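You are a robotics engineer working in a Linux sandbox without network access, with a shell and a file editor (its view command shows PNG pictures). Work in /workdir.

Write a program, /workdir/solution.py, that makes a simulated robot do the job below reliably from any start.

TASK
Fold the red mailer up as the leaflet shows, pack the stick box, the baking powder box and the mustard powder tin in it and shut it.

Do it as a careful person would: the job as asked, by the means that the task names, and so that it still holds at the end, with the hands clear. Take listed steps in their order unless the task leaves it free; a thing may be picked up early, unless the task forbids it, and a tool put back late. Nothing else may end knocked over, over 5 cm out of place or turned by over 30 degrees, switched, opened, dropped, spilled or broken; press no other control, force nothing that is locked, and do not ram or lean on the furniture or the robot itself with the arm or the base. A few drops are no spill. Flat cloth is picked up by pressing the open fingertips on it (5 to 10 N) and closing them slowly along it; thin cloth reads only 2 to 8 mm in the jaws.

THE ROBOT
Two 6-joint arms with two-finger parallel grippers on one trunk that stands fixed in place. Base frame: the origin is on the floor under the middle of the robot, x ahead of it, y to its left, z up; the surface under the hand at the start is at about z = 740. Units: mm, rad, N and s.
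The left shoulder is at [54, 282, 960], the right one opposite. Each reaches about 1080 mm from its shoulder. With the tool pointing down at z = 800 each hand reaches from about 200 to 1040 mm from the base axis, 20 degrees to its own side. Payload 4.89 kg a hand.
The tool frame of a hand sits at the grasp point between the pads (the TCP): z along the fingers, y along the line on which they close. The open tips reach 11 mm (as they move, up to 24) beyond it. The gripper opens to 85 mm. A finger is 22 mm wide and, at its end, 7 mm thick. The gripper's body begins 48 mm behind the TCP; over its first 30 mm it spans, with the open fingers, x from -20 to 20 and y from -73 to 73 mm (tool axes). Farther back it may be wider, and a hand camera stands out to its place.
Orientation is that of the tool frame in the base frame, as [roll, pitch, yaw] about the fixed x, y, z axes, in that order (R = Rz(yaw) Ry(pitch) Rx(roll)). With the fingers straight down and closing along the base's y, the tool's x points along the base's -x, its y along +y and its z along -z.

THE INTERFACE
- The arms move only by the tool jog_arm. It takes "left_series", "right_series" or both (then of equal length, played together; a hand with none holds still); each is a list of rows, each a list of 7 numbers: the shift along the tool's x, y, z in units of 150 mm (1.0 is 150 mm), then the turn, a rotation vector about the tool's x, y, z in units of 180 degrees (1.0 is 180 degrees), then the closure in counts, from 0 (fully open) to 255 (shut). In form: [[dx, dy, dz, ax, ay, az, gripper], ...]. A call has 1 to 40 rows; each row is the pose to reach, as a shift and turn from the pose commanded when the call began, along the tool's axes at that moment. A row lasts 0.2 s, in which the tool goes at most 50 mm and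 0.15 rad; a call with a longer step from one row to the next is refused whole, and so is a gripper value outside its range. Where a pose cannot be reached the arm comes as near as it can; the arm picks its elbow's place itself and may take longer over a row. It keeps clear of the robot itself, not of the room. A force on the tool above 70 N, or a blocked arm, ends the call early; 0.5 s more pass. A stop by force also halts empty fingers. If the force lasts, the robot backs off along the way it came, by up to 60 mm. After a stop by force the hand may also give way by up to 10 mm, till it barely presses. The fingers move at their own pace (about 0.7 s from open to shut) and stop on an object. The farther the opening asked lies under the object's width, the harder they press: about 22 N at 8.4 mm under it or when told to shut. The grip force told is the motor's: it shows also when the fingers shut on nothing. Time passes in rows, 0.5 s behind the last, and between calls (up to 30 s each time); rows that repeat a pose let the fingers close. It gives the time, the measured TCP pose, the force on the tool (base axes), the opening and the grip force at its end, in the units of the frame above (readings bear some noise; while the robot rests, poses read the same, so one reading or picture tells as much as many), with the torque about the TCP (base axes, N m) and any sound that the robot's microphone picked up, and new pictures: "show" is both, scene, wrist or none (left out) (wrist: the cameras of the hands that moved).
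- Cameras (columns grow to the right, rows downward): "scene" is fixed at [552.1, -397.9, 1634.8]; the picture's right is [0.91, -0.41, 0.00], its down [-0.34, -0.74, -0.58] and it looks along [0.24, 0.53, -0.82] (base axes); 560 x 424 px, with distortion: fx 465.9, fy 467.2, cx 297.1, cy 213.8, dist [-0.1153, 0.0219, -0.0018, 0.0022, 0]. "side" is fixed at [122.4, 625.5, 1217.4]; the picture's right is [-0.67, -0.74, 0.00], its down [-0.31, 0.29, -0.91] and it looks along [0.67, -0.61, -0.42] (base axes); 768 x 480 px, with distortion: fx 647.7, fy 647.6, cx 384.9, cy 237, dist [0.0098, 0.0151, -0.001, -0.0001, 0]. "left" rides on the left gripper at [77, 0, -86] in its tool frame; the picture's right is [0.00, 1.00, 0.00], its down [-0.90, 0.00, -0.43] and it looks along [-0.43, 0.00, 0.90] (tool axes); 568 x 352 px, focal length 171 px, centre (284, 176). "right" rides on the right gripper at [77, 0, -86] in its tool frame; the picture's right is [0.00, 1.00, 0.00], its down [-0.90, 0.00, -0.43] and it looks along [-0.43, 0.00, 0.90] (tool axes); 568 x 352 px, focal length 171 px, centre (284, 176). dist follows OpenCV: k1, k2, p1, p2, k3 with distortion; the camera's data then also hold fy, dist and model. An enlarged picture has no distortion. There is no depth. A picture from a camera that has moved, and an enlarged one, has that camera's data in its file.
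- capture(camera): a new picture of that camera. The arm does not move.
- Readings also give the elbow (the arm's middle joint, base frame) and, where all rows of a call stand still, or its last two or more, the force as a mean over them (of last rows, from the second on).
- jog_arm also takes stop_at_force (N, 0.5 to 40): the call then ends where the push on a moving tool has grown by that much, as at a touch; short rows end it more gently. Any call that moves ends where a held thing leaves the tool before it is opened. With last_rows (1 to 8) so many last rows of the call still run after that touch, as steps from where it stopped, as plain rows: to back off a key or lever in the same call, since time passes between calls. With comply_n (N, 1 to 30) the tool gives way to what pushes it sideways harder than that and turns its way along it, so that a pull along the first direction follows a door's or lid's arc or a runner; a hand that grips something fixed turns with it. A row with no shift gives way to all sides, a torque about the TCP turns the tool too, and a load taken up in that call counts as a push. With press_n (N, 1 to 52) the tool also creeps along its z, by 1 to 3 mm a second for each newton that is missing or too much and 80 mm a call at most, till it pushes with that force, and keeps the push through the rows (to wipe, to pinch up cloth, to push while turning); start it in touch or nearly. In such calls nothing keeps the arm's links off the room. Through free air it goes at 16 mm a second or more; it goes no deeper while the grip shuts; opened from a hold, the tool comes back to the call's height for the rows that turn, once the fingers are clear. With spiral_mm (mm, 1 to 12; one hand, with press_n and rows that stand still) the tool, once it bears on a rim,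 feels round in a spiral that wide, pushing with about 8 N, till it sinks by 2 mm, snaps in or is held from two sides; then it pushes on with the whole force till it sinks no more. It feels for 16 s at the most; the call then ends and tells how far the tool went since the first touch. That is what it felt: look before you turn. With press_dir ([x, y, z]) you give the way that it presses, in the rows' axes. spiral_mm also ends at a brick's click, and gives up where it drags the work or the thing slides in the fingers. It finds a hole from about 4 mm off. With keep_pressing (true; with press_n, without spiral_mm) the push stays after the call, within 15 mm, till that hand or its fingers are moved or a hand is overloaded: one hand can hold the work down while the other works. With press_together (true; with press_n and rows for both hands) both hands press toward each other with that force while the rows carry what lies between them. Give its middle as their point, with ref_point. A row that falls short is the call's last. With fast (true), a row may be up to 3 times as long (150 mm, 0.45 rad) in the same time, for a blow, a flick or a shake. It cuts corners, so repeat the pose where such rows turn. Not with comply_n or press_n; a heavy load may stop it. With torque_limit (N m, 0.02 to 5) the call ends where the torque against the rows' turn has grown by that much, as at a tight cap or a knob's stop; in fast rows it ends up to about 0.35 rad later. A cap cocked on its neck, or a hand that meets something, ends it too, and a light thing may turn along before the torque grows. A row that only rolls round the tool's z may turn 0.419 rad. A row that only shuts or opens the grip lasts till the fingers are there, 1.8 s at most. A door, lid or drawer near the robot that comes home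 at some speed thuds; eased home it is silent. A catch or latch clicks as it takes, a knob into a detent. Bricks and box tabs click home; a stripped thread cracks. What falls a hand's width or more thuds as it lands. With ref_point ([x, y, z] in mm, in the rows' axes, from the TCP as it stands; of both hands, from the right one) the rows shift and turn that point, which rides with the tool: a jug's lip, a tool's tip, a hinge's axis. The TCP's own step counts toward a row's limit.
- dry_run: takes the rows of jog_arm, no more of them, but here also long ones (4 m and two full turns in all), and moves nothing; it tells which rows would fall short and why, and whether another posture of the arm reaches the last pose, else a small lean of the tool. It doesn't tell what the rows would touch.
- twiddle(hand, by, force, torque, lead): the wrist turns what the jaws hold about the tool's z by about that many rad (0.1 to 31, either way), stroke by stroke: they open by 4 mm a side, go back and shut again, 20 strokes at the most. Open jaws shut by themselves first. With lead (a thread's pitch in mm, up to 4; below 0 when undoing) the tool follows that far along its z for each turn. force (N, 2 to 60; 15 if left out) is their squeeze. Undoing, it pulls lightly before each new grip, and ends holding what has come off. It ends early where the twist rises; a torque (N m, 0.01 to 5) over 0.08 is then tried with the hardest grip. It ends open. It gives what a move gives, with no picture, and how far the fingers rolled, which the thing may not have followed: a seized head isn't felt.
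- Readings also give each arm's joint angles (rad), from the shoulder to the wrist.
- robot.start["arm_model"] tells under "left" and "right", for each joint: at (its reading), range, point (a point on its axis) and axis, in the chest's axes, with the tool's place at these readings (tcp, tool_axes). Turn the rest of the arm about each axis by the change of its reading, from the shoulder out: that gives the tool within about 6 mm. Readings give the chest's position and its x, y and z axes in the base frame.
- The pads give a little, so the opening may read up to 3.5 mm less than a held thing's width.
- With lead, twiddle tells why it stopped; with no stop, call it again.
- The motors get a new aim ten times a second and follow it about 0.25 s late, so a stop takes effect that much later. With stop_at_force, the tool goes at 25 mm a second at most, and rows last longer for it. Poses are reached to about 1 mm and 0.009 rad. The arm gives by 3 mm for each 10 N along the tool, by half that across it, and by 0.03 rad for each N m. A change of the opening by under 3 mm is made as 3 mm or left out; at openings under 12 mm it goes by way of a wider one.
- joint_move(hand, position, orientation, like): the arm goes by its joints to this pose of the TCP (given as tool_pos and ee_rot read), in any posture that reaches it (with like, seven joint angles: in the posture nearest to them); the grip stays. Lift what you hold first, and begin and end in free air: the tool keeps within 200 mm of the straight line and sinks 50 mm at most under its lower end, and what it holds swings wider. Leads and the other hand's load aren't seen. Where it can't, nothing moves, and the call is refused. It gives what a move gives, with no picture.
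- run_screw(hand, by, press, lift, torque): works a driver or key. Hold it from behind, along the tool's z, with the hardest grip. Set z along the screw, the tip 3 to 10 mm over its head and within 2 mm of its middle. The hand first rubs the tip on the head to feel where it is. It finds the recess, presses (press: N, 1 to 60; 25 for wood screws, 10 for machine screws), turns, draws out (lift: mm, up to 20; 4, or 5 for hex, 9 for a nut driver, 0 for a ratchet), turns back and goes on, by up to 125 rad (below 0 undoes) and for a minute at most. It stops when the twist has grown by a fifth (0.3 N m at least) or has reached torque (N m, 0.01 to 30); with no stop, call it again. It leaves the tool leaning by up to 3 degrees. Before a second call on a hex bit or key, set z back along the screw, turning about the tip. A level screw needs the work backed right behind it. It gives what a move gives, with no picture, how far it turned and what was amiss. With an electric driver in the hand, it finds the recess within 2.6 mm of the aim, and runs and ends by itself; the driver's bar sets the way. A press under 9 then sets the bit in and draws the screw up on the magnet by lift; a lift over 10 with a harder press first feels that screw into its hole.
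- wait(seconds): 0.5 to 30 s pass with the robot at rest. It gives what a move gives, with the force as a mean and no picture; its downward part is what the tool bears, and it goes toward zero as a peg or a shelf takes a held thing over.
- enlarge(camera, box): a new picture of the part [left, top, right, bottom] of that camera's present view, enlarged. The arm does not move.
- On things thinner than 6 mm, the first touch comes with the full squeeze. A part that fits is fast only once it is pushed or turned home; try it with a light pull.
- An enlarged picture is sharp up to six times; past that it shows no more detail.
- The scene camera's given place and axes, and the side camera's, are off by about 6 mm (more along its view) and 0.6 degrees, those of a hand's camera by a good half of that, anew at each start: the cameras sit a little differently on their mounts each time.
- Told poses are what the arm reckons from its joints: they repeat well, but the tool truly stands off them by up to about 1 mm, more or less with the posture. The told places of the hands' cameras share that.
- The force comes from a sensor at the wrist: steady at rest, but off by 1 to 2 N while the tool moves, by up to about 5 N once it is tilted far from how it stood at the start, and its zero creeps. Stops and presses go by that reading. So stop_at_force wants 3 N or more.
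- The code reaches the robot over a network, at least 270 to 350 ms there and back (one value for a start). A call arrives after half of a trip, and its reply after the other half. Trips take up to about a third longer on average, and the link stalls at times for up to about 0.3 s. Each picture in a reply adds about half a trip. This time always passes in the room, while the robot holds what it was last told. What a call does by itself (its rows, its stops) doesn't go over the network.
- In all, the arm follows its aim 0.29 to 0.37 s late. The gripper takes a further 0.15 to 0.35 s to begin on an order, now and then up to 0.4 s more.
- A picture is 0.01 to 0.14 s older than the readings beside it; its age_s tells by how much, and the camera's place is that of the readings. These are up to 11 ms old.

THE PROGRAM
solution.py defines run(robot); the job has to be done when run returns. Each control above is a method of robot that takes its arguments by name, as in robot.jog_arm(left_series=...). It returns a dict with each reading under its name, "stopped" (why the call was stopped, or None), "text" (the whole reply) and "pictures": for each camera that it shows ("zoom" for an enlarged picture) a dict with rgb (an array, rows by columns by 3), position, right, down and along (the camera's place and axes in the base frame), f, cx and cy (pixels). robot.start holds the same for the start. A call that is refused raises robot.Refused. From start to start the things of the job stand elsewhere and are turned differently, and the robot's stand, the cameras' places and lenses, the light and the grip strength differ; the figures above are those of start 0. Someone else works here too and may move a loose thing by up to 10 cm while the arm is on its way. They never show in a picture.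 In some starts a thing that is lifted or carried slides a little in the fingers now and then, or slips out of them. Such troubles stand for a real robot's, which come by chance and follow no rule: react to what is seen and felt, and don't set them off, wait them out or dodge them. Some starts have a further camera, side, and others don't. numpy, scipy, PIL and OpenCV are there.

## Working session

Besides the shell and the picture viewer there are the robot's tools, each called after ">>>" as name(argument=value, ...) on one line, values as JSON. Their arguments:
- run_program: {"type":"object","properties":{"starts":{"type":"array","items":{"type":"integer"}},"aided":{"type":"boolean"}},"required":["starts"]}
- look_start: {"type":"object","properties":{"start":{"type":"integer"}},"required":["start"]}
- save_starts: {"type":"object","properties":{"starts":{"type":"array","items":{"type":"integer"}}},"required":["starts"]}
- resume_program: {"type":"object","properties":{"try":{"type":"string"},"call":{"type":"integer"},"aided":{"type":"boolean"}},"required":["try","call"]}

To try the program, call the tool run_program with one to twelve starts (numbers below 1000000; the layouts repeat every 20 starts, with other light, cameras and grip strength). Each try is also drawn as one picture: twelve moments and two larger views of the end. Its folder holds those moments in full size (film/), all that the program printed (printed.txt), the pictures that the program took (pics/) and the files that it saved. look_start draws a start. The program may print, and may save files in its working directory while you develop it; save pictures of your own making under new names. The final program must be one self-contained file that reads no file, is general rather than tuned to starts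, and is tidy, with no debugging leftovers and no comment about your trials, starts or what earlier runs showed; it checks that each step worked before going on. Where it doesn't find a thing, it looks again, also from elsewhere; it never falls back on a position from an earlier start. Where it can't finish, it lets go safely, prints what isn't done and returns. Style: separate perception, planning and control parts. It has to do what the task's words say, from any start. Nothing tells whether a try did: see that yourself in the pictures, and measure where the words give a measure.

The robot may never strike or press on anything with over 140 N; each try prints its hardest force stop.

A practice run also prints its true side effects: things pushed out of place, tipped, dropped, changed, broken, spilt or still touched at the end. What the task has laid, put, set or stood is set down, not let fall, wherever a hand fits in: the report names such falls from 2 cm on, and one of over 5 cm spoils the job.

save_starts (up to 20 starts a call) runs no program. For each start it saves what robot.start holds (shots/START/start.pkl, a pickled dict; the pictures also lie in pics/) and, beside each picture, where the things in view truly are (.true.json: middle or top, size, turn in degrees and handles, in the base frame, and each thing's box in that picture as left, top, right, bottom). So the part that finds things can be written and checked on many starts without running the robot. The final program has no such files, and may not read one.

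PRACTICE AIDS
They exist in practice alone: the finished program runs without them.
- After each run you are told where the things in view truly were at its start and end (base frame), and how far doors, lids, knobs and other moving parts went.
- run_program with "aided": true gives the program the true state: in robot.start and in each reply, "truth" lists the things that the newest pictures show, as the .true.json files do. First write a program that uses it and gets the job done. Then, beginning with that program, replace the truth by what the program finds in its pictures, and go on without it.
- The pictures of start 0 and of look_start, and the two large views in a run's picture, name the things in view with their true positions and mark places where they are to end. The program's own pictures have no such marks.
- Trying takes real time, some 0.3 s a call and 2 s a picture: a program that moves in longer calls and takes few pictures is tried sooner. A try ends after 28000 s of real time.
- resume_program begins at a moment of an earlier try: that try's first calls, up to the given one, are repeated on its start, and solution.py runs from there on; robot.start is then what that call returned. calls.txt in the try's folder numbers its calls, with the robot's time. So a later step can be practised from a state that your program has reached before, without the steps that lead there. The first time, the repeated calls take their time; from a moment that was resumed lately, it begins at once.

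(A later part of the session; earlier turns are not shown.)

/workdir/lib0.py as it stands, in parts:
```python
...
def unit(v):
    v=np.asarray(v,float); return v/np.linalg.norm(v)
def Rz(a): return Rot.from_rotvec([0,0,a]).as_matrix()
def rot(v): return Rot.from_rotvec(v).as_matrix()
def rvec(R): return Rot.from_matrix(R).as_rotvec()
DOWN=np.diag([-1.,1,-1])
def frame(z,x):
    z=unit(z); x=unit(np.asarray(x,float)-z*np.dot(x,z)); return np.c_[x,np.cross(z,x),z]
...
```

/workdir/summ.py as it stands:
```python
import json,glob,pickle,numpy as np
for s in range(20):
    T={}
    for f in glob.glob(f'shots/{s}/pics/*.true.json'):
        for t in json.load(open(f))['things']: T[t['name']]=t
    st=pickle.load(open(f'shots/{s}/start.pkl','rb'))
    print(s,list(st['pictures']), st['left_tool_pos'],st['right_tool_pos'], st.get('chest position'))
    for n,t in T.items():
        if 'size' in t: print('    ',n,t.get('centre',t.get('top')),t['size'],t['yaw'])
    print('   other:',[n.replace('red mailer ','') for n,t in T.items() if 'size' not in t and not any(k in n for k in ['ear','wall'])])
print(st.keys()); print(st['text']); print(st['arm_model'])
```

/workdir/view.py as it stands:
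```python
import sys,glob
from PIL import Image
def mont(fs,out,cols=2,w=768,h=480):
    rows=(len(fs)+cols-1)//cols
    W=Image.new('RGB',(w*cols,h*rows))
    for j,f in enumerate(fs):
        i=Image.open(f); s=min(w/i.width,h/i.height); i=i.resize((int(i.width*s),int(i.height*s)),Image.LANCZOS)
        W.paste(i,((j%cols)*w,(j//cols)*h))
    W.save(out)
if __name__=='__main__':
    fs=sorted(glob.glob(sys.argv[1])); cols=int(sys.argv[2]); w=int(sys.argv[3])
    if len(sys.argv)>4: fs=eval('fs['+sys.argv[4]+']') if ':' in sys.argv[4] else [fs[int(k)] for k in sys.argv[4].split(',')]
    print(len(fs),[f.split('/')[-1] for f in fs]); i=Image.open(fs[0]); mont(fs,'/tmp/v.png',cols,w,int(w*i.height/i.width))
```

View /workdir/start0/pics/000_scene.png

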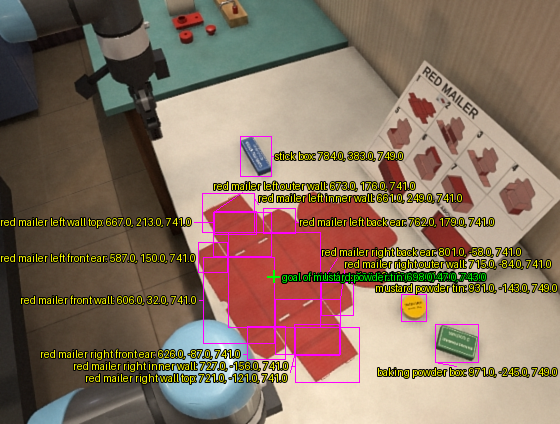

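```bash
cd /workdir && ls runs runs/013_start1 shots/0 shots/0/pics; python3 - <<'E'
import json,pickle
t=json.load(open('shots/0/pics/000_scene.true.json'))
for x in (t if isinstance(t,list) else t.get('things',t)): print(x)
s=pickle.load(open('shots/0/start.pkl','rb'))
print(s.keys()); print(s['arm_model'])
E
cat geo.py; ls pics | head
```

```text
runs:
002_start0
003_start0
004_start3
005_start3
006_start3
007_start3
008_start1
009_start1
010_start1
011_start1
012_start1
013_start3
014_start3

shots/0:
pics
start.pkl

shots/0/pics:
000_left.json
000_left.png
000_left.true.json
000_right.json
000_right.png
000_right.true.json
000_scene.json
000_scene.png
000_scene.true.json
000_side.json
000_side.png
000_side.true.json
{'name': 'red mailer', 'centre': [694.0, 46.0, 741.0], 'size': [196.0, 113.0, 3.0], 'yaw': -81.0, 'tilt': 0, 'foot_top_z': [740.0, 743.0], 'box': [228, 232, 320, 327]}
{'name': 'stick box', 'centre': [784.0, 383.0, 749.0], 'size': [120.0, 36.0, 18.0], 'yaw': 92.0, 'tilt': 0, 'foot_top_z': [740.0, 758.0], 'box': [240, 136, 271, 176]}
{'name': 'red mailer inside', 'top': [698.0, 47.0, 743.0], 'size': [152.0, 86.0], 'yaw': -81.0}
{'name': 'baking powder box', 'centre': [971.0, -245.0, 749.0], 'size': [75.0, 48.0, 18.0], 'yaw': 135.0, 'tilt': 0, 'foot_top_z': [740.0, 758.0], 'box': [435, 324, 478, 362]}
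{'name': 'mustard powder tin', 'centre': [931.0, -143.0, 749.0], 'size': [51.0, 51.0, 18.0], 'yaw': -16.0, 'tilt': 0, 'foot_top_z': [740.0, 758.0], 'box': [401, 294, 426, 321]}
{'name': 'red mailer right front ear', 'centre': [626.0, -87.0, 741.0], 'handles': [[633.0, -105.0, 741.0]], 'moves': 'turns', 'axis': [-0.99, -0.16, 0.0], 'pivot': [620.0, -62.0, 741.0], 'now': -0.0, 'shut_open': [90.0, 0.0], 'box': [247, 326, 285, 359]}
{'name': 'red mailer right inner wall', 'centre': [727.0, -156.0, 741.0], 'handles': [[731.0, -181.0, 741.0]], 'moves': 'turns', 'axis': [-0.99, -0.16, 0.0], 'pivot': [722.0, -124.0, 741.0], 'now': 0.0, 'shut_open': [90.0, 0.0], 'box': [295, 327, 359, 382]}
{'name': 'red mailer left inner wall', 'centre': [661.0, 249.0, 741.0], 'handles': [[657.0, 274.0, 741.0]], 'moves': 'turns', 'axis': [0.99, 0.16, 0.0], 'pivot': [666.0, 216.0, 741.0], 'now': 0.0, 'shut_open': [90.0, 0.0], 'box': [202, 193, 254, 232]}
{'name': 'red mailer right wall top', 'centre': [721.0, -121.0, 741.0], 'moves': 'turns', 'axis': [-0.99, -0.16, 0.0], 'pivot': [721.0, -117.0, 741.0], 'now': 0.0, 'shut_open': [90.0, 0.0], 'box': [294, 324, 339, 355]}
{'name': 'red mailer left front ear', 'centre': [587.0, 150.0, 741.0], 'handles': [[588.0, 170.0, 741.0]], 'moves': 'turns', 'axis': [0.99, 0.16, 0.0], 'pivot': [589.0, 125.0, 741.0], 'now': -0.0, 'shut_open': [90.0, 0.0], 'box': [198, 242, 227, 272]}
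{'name': 'red mailer left wall top', 'centre': [667.0, 213.0, 741.0], 'moves': 'turns', 'axis': [0.99, 0.16, 0.0], 'pivot': [668.0, 209.0, 741.0], 'now': 0.0, 'shut_open': [90.0, 0.0], 'box': [214, 211, 256, 234]}
{'name': 'red mailer left outer wall', 'centre': [673.0, 176.0, 741.0], 'moves': 'turns', 'axis': [0.99, 0.16, 0.0], 'pivot': [678.0, 143.0, 741.0], 'now': -0.0, 'shut_open': [90.0, 0.0], 'box': [213, 212, 271, 256]}
{'name': 'red mailer right outer wall', 'centre': [715.0, -84.0, 741.0], 'moves': 'turns', 'axis': [-0.99, -0.16, 0.0], 'pivot': [710.0, -51.0, 741.0], 'now': -0.0, 'shut_open': [90.0, 0.0], 'box': [275, 299, 340, 354]}
{'name': 'red mailer left back ear', 'centre': [762.0, 179.0, 741.0], 'handles': [[755.0, 197.0, 741.0]], 'moves': 'turns', 'axis': [0.99, 0.16, 0.0], 'pivot': [768.0, 154.0, 741.0], 'now': 0.0, 'shut_open': [90.0, 0.0], 'box': [263, 208, 295, 233]}
{'name': 'red mailer front wall', 'centre': [606.0, 32.0, 741.0], 'moves': 'turns', 'axis': [-0.16, 0.99, 0.0], 'pivot': [638.0, 37.0, 741.0], 'now': 0.0, 'shut_open': [90.0, 0.0], 'box': [203, 257, 274, 343]}
{'name': 'red mailer right back ear', 'centre': [801.0, -58.0, 741.0], 'handles': [[800.0, -78.0, 741.0]], 'moves': 'turns', 'axis': [-0.99, -0.16, 0.0], 'pivot': [799.0, -33.0, 741.0], 'now': 0.0, 'shut_open': [90.0, 0.0], 'box': [321, 282, 353, 315]}
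dict_keys(['stopped', 'text', 'clock', 'left_tool_pos', 'left_ee_rot', 'left_wrist_force', 'left_wrist_torque', 'left_gripper_width', 'left_gripper_force', 'left_joint angles', 'left_elbow', 'right_tool_pos', 'right_ee_rot', 'right_wrist_force', 'right_wrist_torque', 'right_gripper_width', 'right_gripper_force', 'right_joint angles', 'right_elbow', 'chest position', 'chest axes', 'pictures', 'arm_model'])
{'left': {'at': [0.04049, 0.04712, 0.0, 1.70431, 1.75144, 1.57027, 0.04102], 'range': [[-2.96706, 2.96706], [-1.65806, 1.95477], [0.0, 0.0], [0.03491, 2.86234], [-1.15192, 4.76475], [-2.96706, 2.96706], [-3.05433, 3.05433]], 'point': [[60.0, 420.0, 0.0], [54.4, 282.1, 0.0], [54.4, 282.1, 0.0], [79.8, 412.2, 424.5], [465.1, 396.6, 354.1], [459.9, 269.7, 354.1], [559.8, 265.6, 254.1]], 'axis': [[0.0, 0.0, -1.0], [0.0404, 0.9992, 0.0], [0.0, 0.0, 0.0], [0.0404, 0.9992, 0.0], [-0.0404, -0.9992, 0.0], [0.9992, -0.0404, -0.0001], [0.0001, 0.0005, 1.0]], 'slides': [False, False, False, False, False, False, False], 'tcp': [559.8, 265.6, 112.0], 'tool_axes': [[-1.0, -0.0005, 0.0001], [-0.0005, 1.0, -0.0005], [-0.0001, -0.0005, -1.0]]}, 'right': {'at': [0.03054, 0.02932, 0.0, 1.92929, 1.9607, 1.56992, 0.03264], 'range': [[-2.96706, 2.96706], [-1.65806, 1.95477], [0.0, 0.0], [0.03491, 2.86234], [-1.15192, 4.76475], [-2.96706, 2.96706], [-3.05433, 3.05433]], 'point': [[60.0, -420.0, 0.0], [55.8, -282.1, 0.0], [55.8, -282.1, 0.0], [72.2, -412.6, 424.8], [434.9, -401.6, 276.6], [431.1, -274.6, 276.6], [531.2, -271.5, 176.8]], 'axis': [[0.0, 0.0, 1.0], [-0.0305, 0.9995, 0.0], [0.0, 0.0, 0.0], [-0.0305, 0.9995, 0.0], [0.0305, -0.9995, 0.0], [-0.9995, -0.0305, -0.0022], [0.0022, 0.0009, -1.0]], 'slides': [False, False, False, False, False, False, False], 'tcp': [531.6, -271.4, 34.8], 'tool_axes':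 [[-1.0, 0.0022, -0.0022], [0.0022, 1.0, 0.0009], [0.0022, 0.0009, -1.0]]}}
import json,glob,numpy as np,collections
acc=collections.defaultdict(list)
for s in range(20):
    T={}
    for f in glob.glob(f'shots/{s}/pics/*.true.json'):
        for t in json.load(open(f))['things']: T[t['name']]=t
    if 'red mailer left inner wall' not in T or 'red mailer right inner wall' not in T: continue
    m=T['red mailer'];c=np.array(m['centre'])
    l=np.array(T['red mailer left inner wall']['centre']);r=np.array(T['red mailer right inner wall']['centre'])
    a=np.arctan2(*(r-l)[1::-1])
    R=np.array([[np.cos(a),np.sin(a),0],[-np.sin(a),np.cos(a),0],[0,0,1]])
    for n,t in T.items():
        if 'pivot' in t:
            acc[n].append(np.r_[R@(t['pivot']-c),R@(t['centre']-c),R@(t.get('handles',[c])[0]-c),R@t['axis'],t['shut_open']])
np.set_printoptions(precision=1,suppress=True,linewidth=200)
for n,v in sorted(acc.items()): print(n[11:].ljust(18),len(v),np.mean(v,0))ls: cannot access 'runs/013_start1': No such file or directory
```

```bash
cd /workdir && for d in runs/*; do echo $d $(wc -l < $d/calls.txt); done; cat runs/013_start*/printed.txt; ls runs/013_start*/
```

```text
runs/002_start0 11
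runs/003_start0 14
runs/004_start3 30
runs/005_start3 30
runs/006_start3 33
runs/007_start3 71
runs/008_start1 43
runs/009_start1 52
runs/010_start1 60
runs/011_start1 89
runs/012_start1 120
runs/013_start3 33
runs/014_start3 44
 [589.0, -41.0, 741.0] -79.0 0 
 [589.0, -41.0, 741.0] -79.0 0 
 [589.0, -41.0, 741.0] -79.0 0 
 [589.0, -41.0, 741.0] -79.0 0 
pressed F [-2.5  1.1  6.2]  ([589.0, -41.0, 741.0], -79.0, 0) 
drag F [ 2.3 -0.5  6.2]  ([569.0, -42.0, 741.0], -79.0, 0) 
turn F [ 1.9 -0.7  6.9]  ([569.0, -42.0, 741.0], -80.0, 0) 
drag F [-1.5 -2.4  7.3]  ([590.0, -24.0, 742.0], -80.0, 0) 
 [590.0, -24.0, 741.0] -80.0 0 
pre [0.1 0.5 0.3] F [-14.2  -4.2   6.8] [ 1.9 -0.1  0.3] ([592.0, -24.0, 741.0], -80.0, 0) 
 10 F [-10.7  -2.2  -0.7]   FW=6.9
 20 F [-11.9  -2.1  -0.5]   FW=15.8
 30 F [-13.6  -2.5   1.9]  ([593.0, -24.0, 741.0], -80.0, 0) FW=24.6
 40 F [-14.3  -3.3   5.9]   FW=35.2
 50 F [-14.3  -3.    9.7]   FW=45.6
rel F [0.6 0.5 0.1]   FW=18.4
calls.txt
film
film.png
pics
printed.txt
solution.py
```

```bash
cd /workdir && sed -n '/^def run/,$p' runs/013_start3/solution.py; cat runs/013_start3/calls.txt | head -40; ls pics runs/012_start1/pics runs/012_start1/film | head -80; which gcc g++ cc; python3 -c "import mujoco" ; python3 -c "import numba"; python3 -c "import matplotlib; print('mpl')"
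```

```text
def run(robot):
    b=Bot(robot)
    m=b.truth['red mailer']; c=np.array(m['centre']); c[2]=740; a=np.radians(m['yaw'])
    M=Rz(a); W=lambda *p: c+M@np.array(p,float)
    tcp=lambda tip,R: tip-24*R[:,2]
    b.play({'left':[([350,560,1100],DOWN)],'right':[([350,-560,1100],DOWN)]})
    for cam in ('scene','side'):
        b.look('',cams=(cam,),zoom=(W(0,85,0),330 if cam=='scene' else 380)); b.look('',cams=(cam,),zoom=(W(0,190,0),200))
    RL=M@frame([0,0,-1],[0,-1,0])
    b.go('left',W(0,60,60),RL,0); b.go('left',W(0,60,17)); b.press('left',6,[0,0,-1]); b.st('pressed','left')
    b.go('left',b.cmd['left'][0]+[-30,0,0],step=5); b.st('drag','left')
    b.go('left',b.cmd['left'][0],Rz(-.19)@RL,turn=.03); b.st('turn','left')
    b.go('left',b.cmd['left'][0]+[30,40,0],step=5); b.st('drag','left')
    b.go('left',b.cmd['left'][0]+[0,0,50])
    m=b.truth['red mailer']; c=np.array(m['centre']); c[2]=740; a=np.radians(m['yaw']); M=Rz(a)
    RL=M@frame([np.sin(.7),0,-np.cos(.7)],[-1,0,0])
    b.go('left',tcp(W(30,20,60),RL),RL,255)
    b.go('left',tcp(W(30,20,14),RL))
    b.press('left',40,[0,0,-1],keep_pressing=True)
    Z=(W(60,-40,30),200); b.look('',zoom=Z)
    def lift(edge,inw,L,ang,N):
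        inw=M@np.array(inw,float); RR=frame([0,0,-1],-inw); off=np.array([-11,0,24.])
        tr=lambda tip,R=RR: tip-R@off
        e=W(*edge,0)
        b.go('right',tr(e-4*inw+[0,0,110]),RR,255); b.go('right',tr(e-4*inw+[0,0,4]))
        f0=b.force('right')
        b.go('right',tr(e-4*inw-[0,0,5]),stop_at_force=4,step=1)
        p=b.meas('right')[0]; q=p+3*inw
        for k in range(12):
            b.go('right',q); f=-(b.force('right')-f0)@inw
            if f>N-2: break
            q=q+inw*min(1.5,(N-f)*.2)
        b.st(f'pre {f0}',ref=tr(e))
        p0=b.cmd['right'][0]+RR@off; hinge=e+inw*L+[0,0,1.5]; ax=np.cross([0,0,1],inw)
        pose=lambda t:(tr(hinge+rot(ax*t)@(p0-hinge)),RR)
        t0=0
        for t1 in ang:
            b.play({'right':[pose(t) for t in np.radians(np.linspace(t0,t1,5)[1:])]}); t0=t1; b.st(f' {t1}')
        b.go('right',b.cmd['right'][0]-10*inw+[0,0,10]); b.st('rel')
    lift((30,-123),(0,1,0),66.5,(10,20,30,40,50),15)
1 3.3 s jog_arm
2 3.6 s enlarge
3 4.1 s enlarge
4 4.6 s enlarge
5 5.1 s enlarge
6 10.2 s jog_arm
7 11.6 s jog_arm
8 14.2 s jog_arm
9 16.4 s jog_arm
10 18.8 s jog_arm
11 21.8 s jog_arm
12 23.2 s jog_arm
13 26.4 s jog_arm
14 27.8 s jog_arm
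15 30.4 s jog_arm
16 30.7 s enlarge
17 35.5 s jog_arm
18 37.1 s jog_arm
19 39.3 s jog_arm
20 40.5 s jog_arm
21 41.7 s jog_arm
22 42.9 s jog_arm
23 44.2 s jog_arm
24 45.4 s jog_arm
25 46.6 s jog_arm
26 47.9 s jog_arm
27 49.0 s jog_arm
28 50.9 s jog_arm
29 52.7 s jog_arm
30 54.5 s jog_arm
31 56.3 s jog_arm
32 58.2 s jog_arm
33 59.4 s jog_arm
pics:

runs/012_start1/film:
00_98s.png
01_131s.png
02_162s.png
03_182s.png
04_192s.png
05_203s.png
06_214s.png
07_225s.png
08_237s.png
09_291s.png
10_307s.png
11_316s.png

runs/012_start1/pics:
133_side.json
133_side.png
134_zoom.json
134_zoom.png
138_zoom.json
138_zoom.pngwhich: no gcc in (/usr/local/sbin:/usr/local/bin:/usr/sbin:/usr/bin:/sbin:/bin)
which: no g++ in (/usr/local/sbin:/usr/local/bin:/usr/sbin:/usr/bin:/sbin:/bin)
which: no cc in (/usr/local/sbin:/usr/local/bin:/usr/sbin:/usr/bin:/sbin:/bin)
Traceback (most recent call last):
  File "<string>", line 1, in <module>
    import numba
ModuleNotFoundError: No module named 'numba'
Traceback (most recent call last):
  File "<string>", line 1, in <module>
    import matplotlib; print('mpl')
    ^^^^^^^^^^^^^^^^^
ModuleNotFoundError: No module named 'matplotlib'
```

```bash
cd /workdir && ls -la runs/002_start0/pics runs/003_start0/pics | head -60
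```

```text
runs/002_start0/pics:
total 6340
drwxr-xr-x 2 agent agent   4096 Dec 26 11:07 .
drwxr-xr-x 4 agent agent   4096 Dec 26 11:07 ..
-rw-r--r-- 1 agent agent    193 Jan  1  1970 000_left.json
-rw-r--r-- 1 agent agent 245369 Jan  1  1970 000_left.png
-rw-r--r-- 1 agent agent    192 Jan  1  1970 000_right.json
-rw-r--r-- 1 agent agent 276220 Jan  1  1970 000_right.png
-rw-r--r-- 1 agent agent    274 Jan  1  1970 000_scene.json
-rw-r--r-- 1 agent agent 334885 Jan  1  1970 000_scene.png
-rw-r--r-- 1 agent agent    273 Jan  1  1970 000_side.json
-rw-r--r-- 1 agent agent 488966 Jan  1  1970 000_side.png
-rw-r--r-- 1 agent agent    196 Jan  1  1970 001_zoom.json
-rw-r--r-- 1 agent agent 512071 Jan  1  1970 001_zoom.png
-rw-r--r-- 1 agent agent    197 Jan  1  1970 002_zoom.json
-rw-r--r-- 1 agent agent 449143 Jan  1  1970 002_zoom.png
-rw-r--r-- 1 agent agent    198 Jan  1  1970 003_zoom.json
-rw-r--r-- 1 agent agent 476089 Jan  1  1970 003_zoom.png
-rw-r--r-- 1 agent agent    198 Jan  1  1970 004_zoom.json
-rw-r--r-- 1 agent agent 449674 Jan  1  1970 004_zoom.png
-rw-r--r-- 1 agent agent    198 Jan  1  1970 005_zoom.json
-rw-r--r-- 1 agent agent 419463 Jan  1  1970 005_zoom.png
-rw-r--r-- 1 agent agent    196 Jan  1  1970 006_zoom.json
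-rw-r--r-- 1 agent agent 444832 Jan  1  1970 006_zoom.png
-rw-r--r-- 1 agent agent    197 Jan  1  1970 007_zoom.json
-rw-r--r-- 1 agent agent 463501 Jan  1  1970 007_zoom.png
-rw-r--r-- 1 agent agent    198 Jan  1  1970 008_zoom.json
-rw-r--r-- 1 agent agent 455147 Jan  1  1970 008_zoom.png
-rw-r--r-- 1 agent agent    196 Jan  1  1970 009_zoom.json
-rw-r--r-- 1 agent agent 498078 Jan  1  1970 009_zoom.png
-rw-r--r-- 1 agent agent    195 Jan  1  1970 010_zoom.json
-rw-r--r-- 1 agent agent 454192 Jan  1  1970 010_zoom.png
-rw-r--r-- 1 agent agent    195 Jan  1  1970 012_zoom.json
-rw-r--r-- 1 agent agent 423697 Jan  1  1970 012_zoom.png

runs/003_start0/pics:
total 4196
drwxr-xr-x 2 agent agent   4096 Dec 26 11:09 .
drwxr-xr-x 4 agent agent   4096 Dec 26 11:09 ..
-rw-r--r-- 1 agent agent    193 Jan  1  1970 000_left.json
-rw-r--r-- 1 agent agent 245369 Jan  1  1970 000_left.png
-rw-r--r-- 1 agent agent    192 Jan  1  1970 000_right.json
-rw-r--r-- 1 agent agent 276220 Jan  1  1970 000_right.png
-rw-r--r-- 1 agent agent    274 Jan  1  1970 000_scene.json
-rw-r--r-- 1 agent agent 334885 Jan  1  1970 000_scene.png
-rw-r--r-- 1 agent agent    273 Jan  1  1970 000_side.json
-rw-r--r-- 1 agent agent 488966 Jan  1  1970 000_side.png
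-rw-r--r-- 1 agent agent    190 Jan  1  1970 002_right.json
-rw-r--r-- 1 agent agent 264889 Jan  1  1970 002_right.png
-rw-r--r-- 1 agent agent    191 Jan  1  1970 004_zoom.json
-rw-r--r-- 1 agent agent 258234 Jan  1  1970 004_zoom.png
-rw-r--r-- 1 agent agent    191 Jan  1  1970 005_right.json
-rw-r--r-- 1 agent agent 263557 Jan  1  1970 005_right.png
-rw-r--r-- 1 agent agent    191 Jan  1  1970 006_zoom.json
-rw-r--r-- 1 agent agent 256031 Jan  1  1970 006_zoom.png
-rw-r--r-- 1 agent agent    193 Jan  1  1970 007_right.json
-rw-r--r-- 1 agent agent 264251 Jan  1  1970 007_right.png
-rw-r--r-- 1 agent agent    194 Jan  1  1970 009_zoom.json
-rw-r--r-- 1 agent agent 252484 Jan  1  1970 009_zoom.png
-rw-r--r-- 1 agent agent    192 Jan  1  1970 010_right.json
```

```bash
cd /workdir && python3 -c "import mujoco; print(mujoco.__version__)"; python3 view.py 'runs/002_start0/pics/*zoom.png' 4 400
```

```text
3.10.0
11 ['001_zoom.png', '002_zoom.png', '003_zoom.png', '004_zoom.png', '005_zoom.png', '006_zoom.png', '007_zoom.png', '008_zoom.png', '009_zoom.png', '010_zoom.png', '012_zoom.png']
```

View /tmp/v.png

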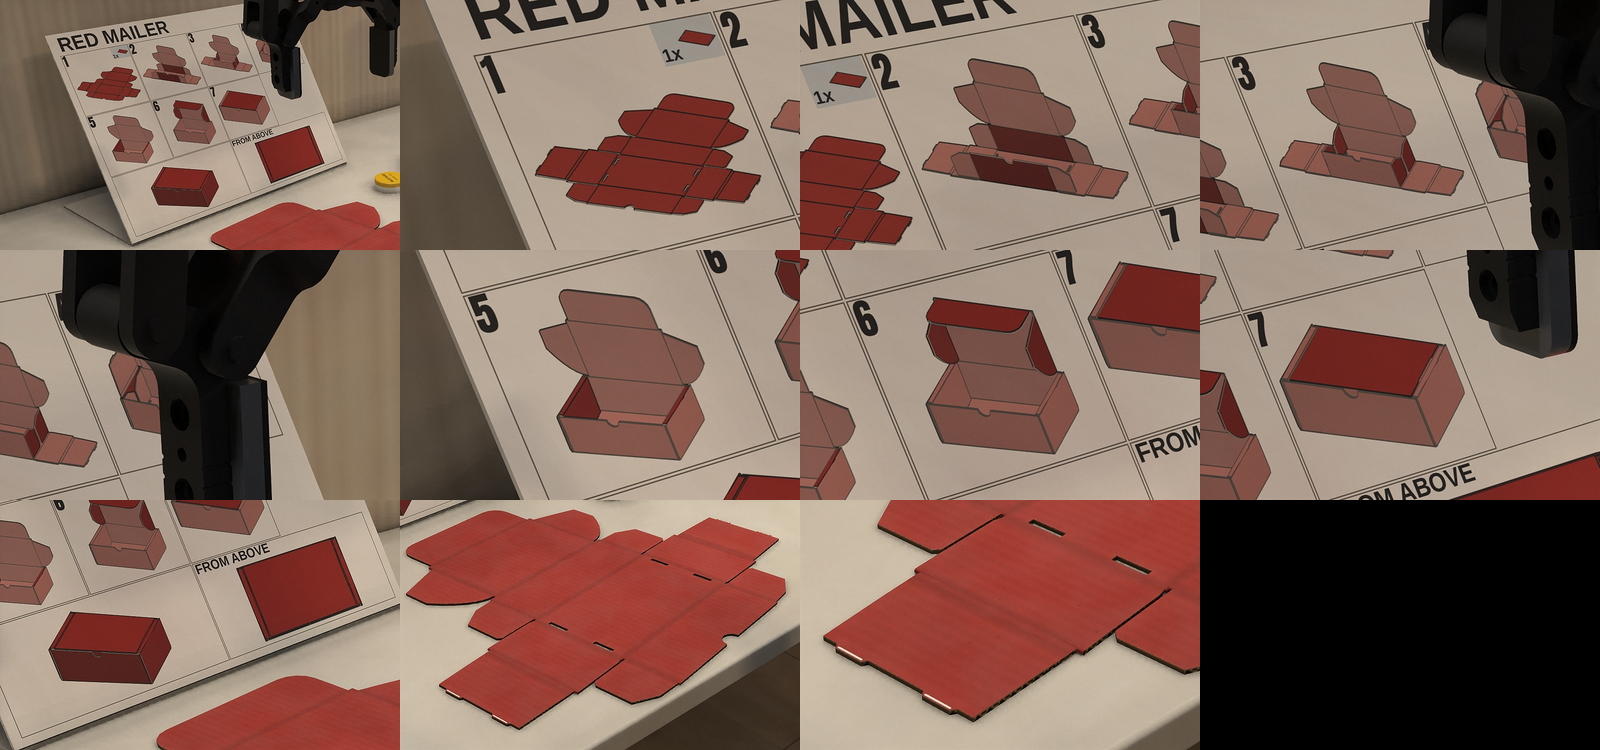

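```bash
cd /workdir && python3 summ.py 2>/dev/null | head -30; ls runs/0*/film | head -5; python3 view.py 'runs/013_start3/film/*.png' 3 520 3,6,9
```

```text
0 ['scene', 'right', 'left', 'side'] [559.8, 265.6, 1072.0] [531.6, -271.3, 994.8] [0.0, 0.0, 959.9]
     red mailer [694.0, 46.0, 741.0] [196.0, 113.0, 3.0] -81.0
     stick box [784.0, 383.0, 749.0] [120.0, 36.0, 18.0] 92.0
     red mailer inside [698.0, 47.0, 743.0] [152.0, 86.0] -81.0
     baking powder box [971.0, -245.0, 749.0] [75.0, 48.0, 18.0] 135.0
     mustard powder tin [931.0, -143.0, 749.0] [51.0, 51.0, 18.0] -16.0
   other: []
1 ['scene', 'right', 'left', 'side'] [630.9, 278.4, 1075.1] [648.6, -234.2, 1022.1] [-0.0, 0.2, 960.1]
     red mailer [507.0, 129.0, 741.0] [196.0, 113.0, 3.0] -93.0
     stick box [669.0, 334.0, 749.0] [120.0, 36.0, 18.0] -110.0
     red mailer inside [511.0, 129.0, 743.0] [152.0, 86.0] -93.0
     baking powder box [622.0, -176.0, 749.0] [75.0, 48.0, 18.0] 2.0
     mustard powder tin [499.0, -178.0, 749.0] [51.0, 51.0, 18.0] 60.0
   other: ['left lid wing', 'right lid wing', 'lid']
2 ['scene', 'right', 'left', 'side'] [623.5, 187.5, 1033.4] [666.1, -348.1, 1062.6] [0.0, 0.0, 959.9]
     red mailer [572.0, 24.0, 741.0] [196.0, 113.0, 3.0] 70.0
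     stick box [536.0, 350.0, 749.0] [120.0, 36.0, 18.0] 67.0
     red mailer inside [568.0, 25.0, 743.0] [152.0, 86.0] 70.0
     baking powder box [435.0, -341.0, 749.0] [75.0, 48.0, 18.0] -1.0
     mustard powder tin [566.0, -306.0, 749.0] [51.0, 51.0, 18.0] -156.0
     mailer leaflet [942.0, 55.0, 873.0] [420.0, 193.0, 265.0] -89.0
   other: ['right lid wing', 'lid']
3 ['scene', 'right', 'left', 'side'] [654.4, 239.9, 1025.9] [506.5, -352.5, 1003.0] [-0.2, -0.2, 959.9]
     red mailer [589.0, -41.0, 741.0] [196.0, 113.0, 3.0] -79.0
     stick box [727.0, 240.0, 749.0] [120.0, 36.0, 18.0] 179.0
     red mailer inside [593.0, -40.0, 743.0] [152.0, 86.0] -79.0
     baking powder box [676.0, -363.0, 749.0] [75.0, 48.0, 18.0] -67.0
     mustard powder tin [510.0, -275.0, 749.0] [51.0, 51.0, 18.0] 58.0
   other: ['left lid wing']
4 ['scene', 'right', 'left', 'side'] [542.7, 140.3, 981.1] [681.4, -358.7, 989.6] [0.1, 0.0, 960.0]
runs/002_start0/film:
00_0s.png
01_0s.png
02_0s.png
03_6s.png
3 ['03_16s.png', '06_28s.png', '09_48s.png']
```

View /tmp/v.png

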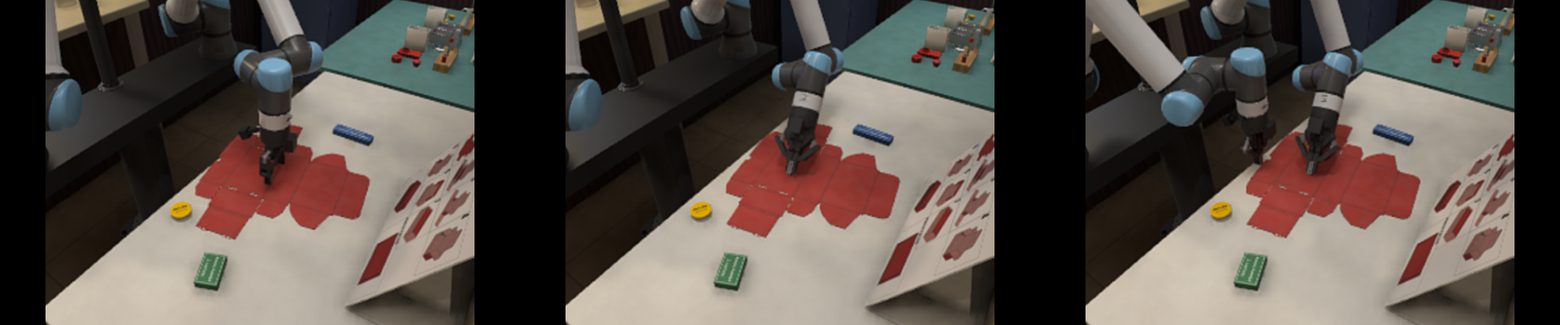

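```bash
cd /workdir && cat > model0.py <<'E'
def mirror(poly,sx=1,sy=1): return np.array(poly,float)*[sx,sy]
def sym(half): h=np.array(half,float); return np.r_[h,mirror(h,-1)[::-1]]
EAR=[(95,59.5),(140,61),(150,66),(150,105),(122,120),(95,120)]
WING=[(87,125),(100,127),(122,138),(139,154),(149,171),(149,207),(90,225),(87,225)]
PANELS={'base':(None,None,None,sym([(98.3,-56.5),(98.3,56.5)])),
 'front':('base',(0,-56.5),(0,-1),sym([(95,-56.5),(95,-123)])),
 'back':('base',(0,56.5),(0,1),sym([(95,56.5),(95,123.5)])),
 'lid':('back',(0,123.5),(0,1),sym([(88,123.5),(88,233)])),
 'tuck':('lid',(0,233),(0,1),sym([(85,233),(85,271),(79,287),(63,293)]))}
for n,s in (('R',1),('L',-1)):
    PANELS['wing'+n]=('lid',(87*s,0),(s,0),mirror(WING,s))
    PANELS['fear'+n]=('front',(95*s,0),(s,0),mirror(EAR,s,-1))
    PANELS['bear'+n]=('back',(95*s,0),(s,0),mirror(EAR,s))
    PANELS['outer'+n]=('base',(98.3*s,0),(s,0),mirror([(98.3,-59),(165.3,-59),(165.3,59),(98.3,59)],s))
    PANELS['top'+n]=('outer'+n,(165.3*s,0),(s,0),mirror([(165.3,-56),(172.1,-56),(172.1,56),(165.3,56)],s))
    PANELS['inner'+n]=('top'+n,(172.1*s,0),(s,0),mirror([(172.1,-54),(238,-51),(238,51),(172.1,54)],s))
def placement(name,ang):
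    """(R,t): flat mailer coordinates -> folded"""
    par,piv,out,_=PANELS[name]
    if par is None: return np.eye(3),np.zeros(3)
    R0,t0=placement(par,ang); p=np.array([*piv,1.5]); R=rot(np.cross([*out,0],[0,0,1.])*np.radians(ang.get(name,0)))
    return R0@R,R0@(p-R@p)+t0
def on(name,ang,p): R,t=placement(name,ang); return np.asarray(p,float)@R.T+t
def tipz(w): return 11+np.sqrt(57.5**2-(w/2-5.5)**2)-44
E
cat > kin.py <<'E'
exec(open('/workdir/lib0.py').read()); exec(open('/workdir/model0.py').read())
import pickle
AM=pickle.load(open('/workdir/shots/0/start.pkl','rb'))['arm_model']
class Arm:
    def __init__(s,m):
        k=[0,1,3,4,5,6]; s.q0=np.array(m['at'])[k]; s.lim=np.array(m['range'])[k]; s.P=np.array(m['point'])[k]+[0,0,960]; s.A=np.array([unit(m['axis'][i]) for i in k])
        s.p=np.array(m['tcp'])+[0,0,960]; s.R=np.array(m['tool_axes']).T; s.q=s.q0.copy()
    def fk(s,q):
        R=np.eye(3); t=np.zeros(3); P=[];A=[]
        for i in range(6):
            P.append(R@s.P[i]+t); A.append(R@s.A[i]); r=rot(s.A[i]*(q[i]-s.q0[i])); t=R@(s.P[i]-r@s.P[i])+t; R=R@r
        return R@s.p+t,R@s.R,np.array(P),np.array(A)
    def ik(s,p,R,q=None):
        q=(s.q if q is None else q).copy()
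        for it in range(80):
            pp,RR,P,A=s.fk(q); e=np.r_[p-pp,300*rvec(R@RR.T)]
            if np.linalg.norm(e)<.05: break
            J=np.r_[np.cross(A,pp-P).T,300*A.T]; d=np.linalg.solve(J.T@J+100*np.eye(6),J.T@e); d*=min(1,.3/np.abs(d).max())
            q=np.clip(q+d,s.lim[:,0],s.lim[:,1])
        return q,np.linalg.norm(e)
    def balls(s,q):
        p,R,P,A=s.fk(q); out=[]
        def seg(a,b,r):
            for t in np.linspace(0,1,max(2,int(np.linalg.norm(b-a)/25))): out.append([*(a+(b-a)*t),r])
        u=unit(P[1]-P[0])
        seg(P[1],P[2]+u*135,58); seg(P[2]+u*135,P[2],58); seg(P[2],P[3],45); seg(P[3]-u*15,P[4],42); seg(P[4]-A[4]*12,P[5],42); seg(P[5]-R[:,2]*12,p-R[:,2]*110,41)
        return np.array(out)
def hullpts(V,d=4):
    from scipy.spatial import ConvexHull
    V=np.array(V,float); H=ConvexHull(V); o=[]
    for a,b,c in V[H.simplices]:
        n=int(max(np.linalg.norm(b-a),np.linalg.norm(c-a),np.linalg.norm(c-b))/d)+1
        i,j=np.mgrid[:n+1,:n+1].reshape(2,-1); m=i+j<=n; o.append(a+np.outer(i[m]/n,b-a)+np.outer(j[m]/n,c-a))
    o=np.concatenate(o); return o[np.unique(np.round(o/d*1.3),axis=0,return_index=True)[1]]
import functools
@functools.lru_cache(None)
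def gpts(w):
    t=tipz(w); h=w/2; ex=lambda L:[(sx*x,y,z) for x,y,z in L for sx in (1,-1)]
    ky=63+10*w/85; kz=-64+8*w/85
    f=np.r_[hullpts(ex([(11,h,t),(11,h+4.5,t),(11,h+7,t-6),(11,h+13,t-37),(11,h,t-37)]),3),
      hullpts(ex([(13,h+2,t-37),(13,h+13,t-37),(14,h+32,t-51),(14,ky,kz),(14,ky-6,kz-14),(14,30,-85),(19,20,-60),(19,h+3,t-48)]))]
    a=np.linspace(0,2*np.pi,16,endpoint=False); cyl=lambda r,z:[(r*np.cos(k),r*np.sin(k),z) for k in a]
    body=hullpts(cyl(37.5,-76)+cyl(40,-150)+ex([(20,25,-48),(20,-25,-48)]),6)
    cam=hullpts([(x,y,z) for x,z in ((55,-95),(98,-75),(108,-97),(65,-120),(35,-140),(35,-125)) for y in (-23,23)],6)
    box=hullpts([(x,y,z) for x in (-35,-62) for y in (-20,20) for z in (-135,-170)],8)
    return np.r_[f,f*[1,-1,1],body,cam,box]
def polydist(poly,q):
    a=poly; b=np.roll(poly,-1,0); d=b-a; t=np.clip(((q[:,None]-a)*d).sum(-1)/(d*d).sum(-1),0,1)
    dist=np.linalg.norm(q[:,None]-a-t[...,None]*d,axis=-1).min(1); cr=d[:,0]*(q[:,None,1]-a[:,1])-d[:,1]*(q[:,None,0]-a[:,0])
    return np.where((cr>=0).all(1)|(cr<=0).all(1),0,dist)
def card_clear(P,ang):
    o={}
    for n,(_,_,_,poly) in PANELS.items():
        R,t=placement(n,ang); q=(P-t)@R; m=np.abs(q[:,2]-1.5)<30
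        if m.any():
            d=np.hypot(polydist(poly,q[m,:2]),q[m,2]-1.5)-1.5; i=d.argmin()
            if d[i]<12: o[n]=(d[i],np.flatnonzero(m)[i])
    return o
ARM={h:Arm(AM[h]) for h in AM}
def check(tag,hands,ang,c=(600,0),yaw=-90):
    """hands: name -> (tcp, R, width) in the mailer frame"""
    from scipy.spatial import cKDTree
    M=Rz(np.radians(yaw)); c=np.array([*c,740.]); s=tag.ljust(14); G={};B={}
    for h,(p,R,w) in hands.items():
        g=gpts(w); P=g@R.T+p; G[h]=P; q,e=ARM[h].ik(c+M@p,M@R)
        if e>.5: q,e=ARM[h].ik(c+M@p,M@R,ARM[h].q0)
        ARM[h].q=q; b=ARM[h].balls(q); b[:,:3]=(b[:,:3]-c)@M; B[h]=b
        s+=f' | {h[0]} '+(f'IKERR {e:.0f} ' if e>.5 else '')+f'q={np.round(q[2:],1)} tab {P[g[:,2]<-20,2].min():.0f}/{(b[:,2]-b[:,3]).min():.0f} '+' '.join(f'{n}:{d:.0f}@{g[i,2]:.0f}' for n,(d,i) in card_clear(P,ang).items())
    if len(hands)==2:
        l,r=B['left'],B['right']; d=(np.linalg.norm(l[:,None,:3]-r[:,:3],axis=-1)-l[:,None,3]-r[:,3]).min()
        T={h:cKDTree(G[h]) for h in G}
        s+=f" | gg {T['left'].query(G['right'])[0].min():.0f} ga {min((T['left'].query(r[:,:3])[0]-r[:,3]).min(),(T['right'].query(l[:,:3])[0]-l[:,3]).min()):.0f} aa {d:.0f}"
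    print(s)
E
python3 - <<'E'
exec(open('/workdir/kin.py').read())
for h in ARM:
    print(h,np.round(ARM[h].fk(ARM[h].q0)[2]))
    for a in range(0,360,45):
        q,e=ARM[h].ik(np.array([600,0,760.]),Rz(np.radians(a))@DOWN,ARM[h].q0); print(a,np.round(q,1),round(e))
print(len(gpts(0)))
E
```

```text
left [[  60.  420.  960.]
 [  54.  282.  960.]
 [  80.  412. 1384.]
 [ 465.  397. 1314.]
 [ 460.  270. 1314.]
 [ 560.  266. 1214.]]
0 [0.5 0.7 1.6 2.3 1.6 0.5] 0
45 [0.5 0.7 1.6 2.3 1.6 1.2] 0
90 [0.5 0.7 1.6 2.3 1.6 2. ] 0
135 [0.5 0.7 1.6 2.3 1.6 2.8] 0
180 [0.5 0.7 1.6 2.3 1.6 3.1] 165
225 [ 0.5  0.7  1.6  2.3  1.6 -1.9] 0
270 [ 0.5  0.7  1.6  2.3  1.6 -1.1] 0
315 [ 0.5  0.7  1.6  2.3  1.6 -0.3] 0
right [[  60. -420.  960.]
 [  56. -282.  960.]
 [  72. -413. 1385.]
 [ 435. -402. 1237.]
 [ 431. -275. 1237.]
 [ 531. -272. 1137.]]
0 [0.5 0.7 1.6 2.3 1.6 0.5] 0
45 [ 0.5  0.7  1.6  2.3  1.6 -0.3] 0
90 [ 0.5  0.7  1.6  2.3  1.6 -1.1] 0
135 [ 0.5  0.7  1.6  2.3  1.6 -1.9] 0
180 [0.5 0.7 1.6 2.3 1.6 3.1] 165
225 [0.5 0.7 1.6 2.3 1.6 2.8] 0
270 [0.5 0.7 1.6 2.3 1.6 2. ] 0
315 [0.5 0.7 1.6 2.3 1.6 1.2] 0
5458
```

```bash
cd /workdir && cat > lay.py <<'E'
import json,glob,numpy as np
def layout(s):
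    T={}
    for f in glob.glob(f'/workdir/shots/{s}/pics/*.true.json'):
        for t in json.load(open(f))['things']: T[t['name']]=t
    return T
if __name__=='__main__':
  for s in range(20):
    T=layout(s); m=T['red mailer']; a=np.radians(m['yaw']); R=np.array([[np.cos(a),np.sin(a)],[-np.sin(a),np.cos(a)]])
    print(s,[int(v) for v in m['centre'][:2]],int(m['yaw']),*[f"{n[:5]}{[int(v) for v in T[n]['centre'][:2]]}{int(T[n]['yaw'])}~{[int(v) for v in R@(np.array(T[n]['centre'][:2])-m['centre'][:2])]}".replace(' ','') for n in ('stick box','baking powder box','mustard powder tin') if n in T],'leaf',T.get('mailer leaflet',{}).get('centre','')[:2],len(glob.glob(f'shots/{s}/pics/*.png')))
E
python3 lay.py
```

```text
0 [694, 46] -81 stick[784,383]92~[-318,141] bakin[971,-245]135~[330,228] musta[931,-143]-16~[223,204] leaf  4
1 [507, 129] -93 stick[669,334]-110~[-213,151] bakin[622,-176]2~[298,130] musta[499,-178]60~[306,8] leaf  4
2 [572, 24] 70 stick[536,350]67~[294,145] bakin[435,-341]-1~[-389,3] musta[566,-306]-156~[-312,-107] leaf [942.0, 55.0] 4
3 [589, -41] -79 stick[727,240]179~[-249,189] bakin[676,-363]-67~[332,23] musta[510,-275]58~[214,-122] leaf  4
4 [660, -72] -61 stick[758,355]21~[-325,292] bakin[555,-313]175~[159,-208] musta[784,-423]146~[367,-61] leaf  4
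5 [576, -152] 107 stick[625,332]-156~[448,-188] bakin[642,-497]-150~[-349,37] musta[491,-420]-18~[-231,159] leaf  4
6 [731, -13] -85 stick[867,317]-90~[-316,164] bakin[777,-339]-18~[328,17] musta[624,-388]-51~[364,-139] leaf  4
7 [715, -52] -65 stick[711,428]-174~[-436,199] bakin[820,-403]-70~[362,-53] musta[622,-276]-176~[163,-178] leaf  4
8 [647, -104] -55 stick[589,214]1~[-293,134] bakin[758,-394]-166~[301,-75] musta[709,-494]-107~[355,-172] leaf  4
9 [562, -135] -78 stick[509,247]169~[-384,27] bakin[665,-482]-24~[360,28] musta[757,-362]171~[262,143] leaf  4
10 [683, -107] -67 stick[745,204]34~[-262,178] bakin[738,-502]108~[385,-103] musta[885,-354]-176~[306,89] leaf  4
11 [641, -108] 22 stick[614,343]-33~[143,428] bakin[683,-405]-168~[-72,-291] musta[684,-307]41~[-34,-200] leaf  4
12 [656, 76] -56 stick[678,383]174~[-242,189] bakin[615,-249]87~[246,-215] musta[546,-409]-151~[340,-362] leaf  4
13 [641, 133] -107 stick[873,434]-10~[-355,133] bakin[778,-130]-101~[211,207] musta[647,-250]103~[364,117] leaf  4
14 [797, -51] 106 stick[818,357]171~[386,-132] bakin[817,-434]171~[-373,86] musta[697,-380]0~[-288,186] leaf  4
15 [640, 49] -150 stick[516,310]-1~[-23,-288] bakin[680,-304]22~[141,325] musta[498,-374]-41~[334,295] leaf  4
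16 [536, 28] -26 stick[472,356]-137~[-201,266] bakin[531,-299]120~[138,-296] musta[674,-203]-157~[225,-147] leaf  4
17 [648, 9] -127 stick[555,238]11~[-126,-212] bakin[686,-300]20~[223,216] musta[723,-454]4~[324,338] leaf  4
18 [585, -131] -66 stick[708,265]134~[-311,273] bakin[799,-275]-85~[218,136] musta[551,-361]-28~[196,-124] leaf  4
19 [694, -46] -107 stick[621,217]-93~[-230,-146] bakin[783,-430]-148~[341,197] musta[821,-322]-178~[226,202] leaf  4
```

```bash
cd /workdir && cat > d1.py <<'E'
exec(open('/workdir/kin.py').read())
def lean(deg,az):  # tool z for a hand whose body leans by deg toward azimuth az (deg, mailer frame)
    a,b=np.radians([deg,az]); return -np.array([np.sin(a)*np.cos(b),np.sin(a)*np.sin(b),np.cos(a)])
TIP=np.array([(x,y,z) for x in(-11,11) for y,z in((4.5,24),(-4.5,24),(7,18),(-7,18))],float)
def against(name,ang,pt,R,side=-1):
    """tcp so that the closed tip touches the panel's outer face, its middle over flat point pt"""
    Rp,t=placement(name,ang); n=Rp[:,2]*side; c=Rp@[*pt,1.5]+t+1.5*n
    P=(TIP-[0,0,24])@R.T; k=np.argmin(P@n); return c-n*(P[k]@n)-24*R[:,2]
def stand(pt,R,w=0):
    P=gpts(w)@R.T; k=P[:,2].min(); return np.array([*pt,3.])-tipz(w)*R[:,2]*[1,1,0]-[0,0,k]
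if __name__=='__main__':
  RH=frame(lean(45,-150),[1,0,0]); H=(stand((-30,-10),RH),RH,0)
  for th,l,az,X in ((0,60,0,135),(8,60,0,110),(20,60,5,85),(45,60,22,70),(70,58,32,70),(90,55,38,70),(115,45,35,70),(135,35,25,60),(160,30,20,60)):
    for wing in (28,):
        ang={'back':th,'wingR':wing,'front':60}
        R=frame(lean(l,az),[-1,0,0])
        p=against('lid',ang,(X,190),R)
        if th==0: p[2]+=21
        check(f'{th}',{'left':H,'right':(p,R,0)},ang)
E
python3 d1.py
```

```text
0              | l q=[2.1 3.5 1.  1.8] tab 25/65 base:0@24 front:-1@-46 fearL:-1@-80 | r q=[1.4 2.2 0.5 1.4] tab 16/34 wingR:3@7 | gg 246 ga 301 aa 359
8              | l q=[2.1 3.5 1.  1.8] tab 25/65 base:0@24 front:-1@-46 fearL:-1@-80 | r q=[1.4 2.3 0.5 1.4] tab 13/31 wingR:2@-26 | gg 232 ga 281 aa 339
20             | l q=[2.1 3.5 1.  1.8] tab 25/65 base:0@24 front:-1@-46 fearL:-1@-80 | r q=[1.3 2.1 0.5 1.5] tab 39/58 lid:-1@14 wingR:-1@-13 | gg 219 ga 273 aa 322
45             | l q=[2.1 3.5 1.  1.8] tab 25/65 base:0@24 front:-1@-46 fearL:-1@-80 | r q=[1.1 1.5 0.6 1.6] tab 87/114 lid:-1@10 tuck:10@-22 wingR:-1@-13 | gg 197 ga 238 aa 310
70             | l q=[2.1 3.5 1.  1.8] tab 25/65 base:0@24 front:-1@-46 fearL:-1@-80 | r q=[1.1 1.3 0.7 1.6] tab 122/154 lid:0@19 tuck:6@-18 wingR:0@11 | gg 170 ga 204 aa 289
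90             | l q=[2.1 3.5 1.  1.8] tab 25/65 base:0@24 front:-1@-46 fearL:-1@-80 | r q=[1.2 1.3 0.8 1.6] tab 136/162 lid:-0@24 wingR:3@13 | gg 140 ga 176 aa 264
115            | l q=[2.1 3.5 1.  1.8] tab 25/65 base:0@24 front:-1@-46 lid:-1@-74 wingL:-1@-66 fearL:-1@-80 | r q=[1.5 1.7 0.9 1.7] tab 139/162 lid:-0@24 wingR:5@16 | gg 95 ga 146 aa 227
135            | l q=[2.1 3.5 1.  1.8] tab 25/65 base:0@24 front:-1@-46 back:5@-27 lid:-1@-57 tuck:-1@-122 wingL:-1@-57 fearL:-1@-80 | r q=[1.8 2.1 1.  1.7] tab 125/162 lid:-0@24 | gg 75 ga 123 aa 188
160            | l q=[2.1 3.5 1.  1.8] tab 25/65 base:0@24 front:-1@-46 back:-1@4 lid:-1@-1 tuck:7@-74 wingL:-1@-71 fearL:-1@-80 | r q=[1.9 2.4 1.1 1.8] tab 82/129 front:9@24 lid:-0@24 | gg 45 ga 98 aa 162
```

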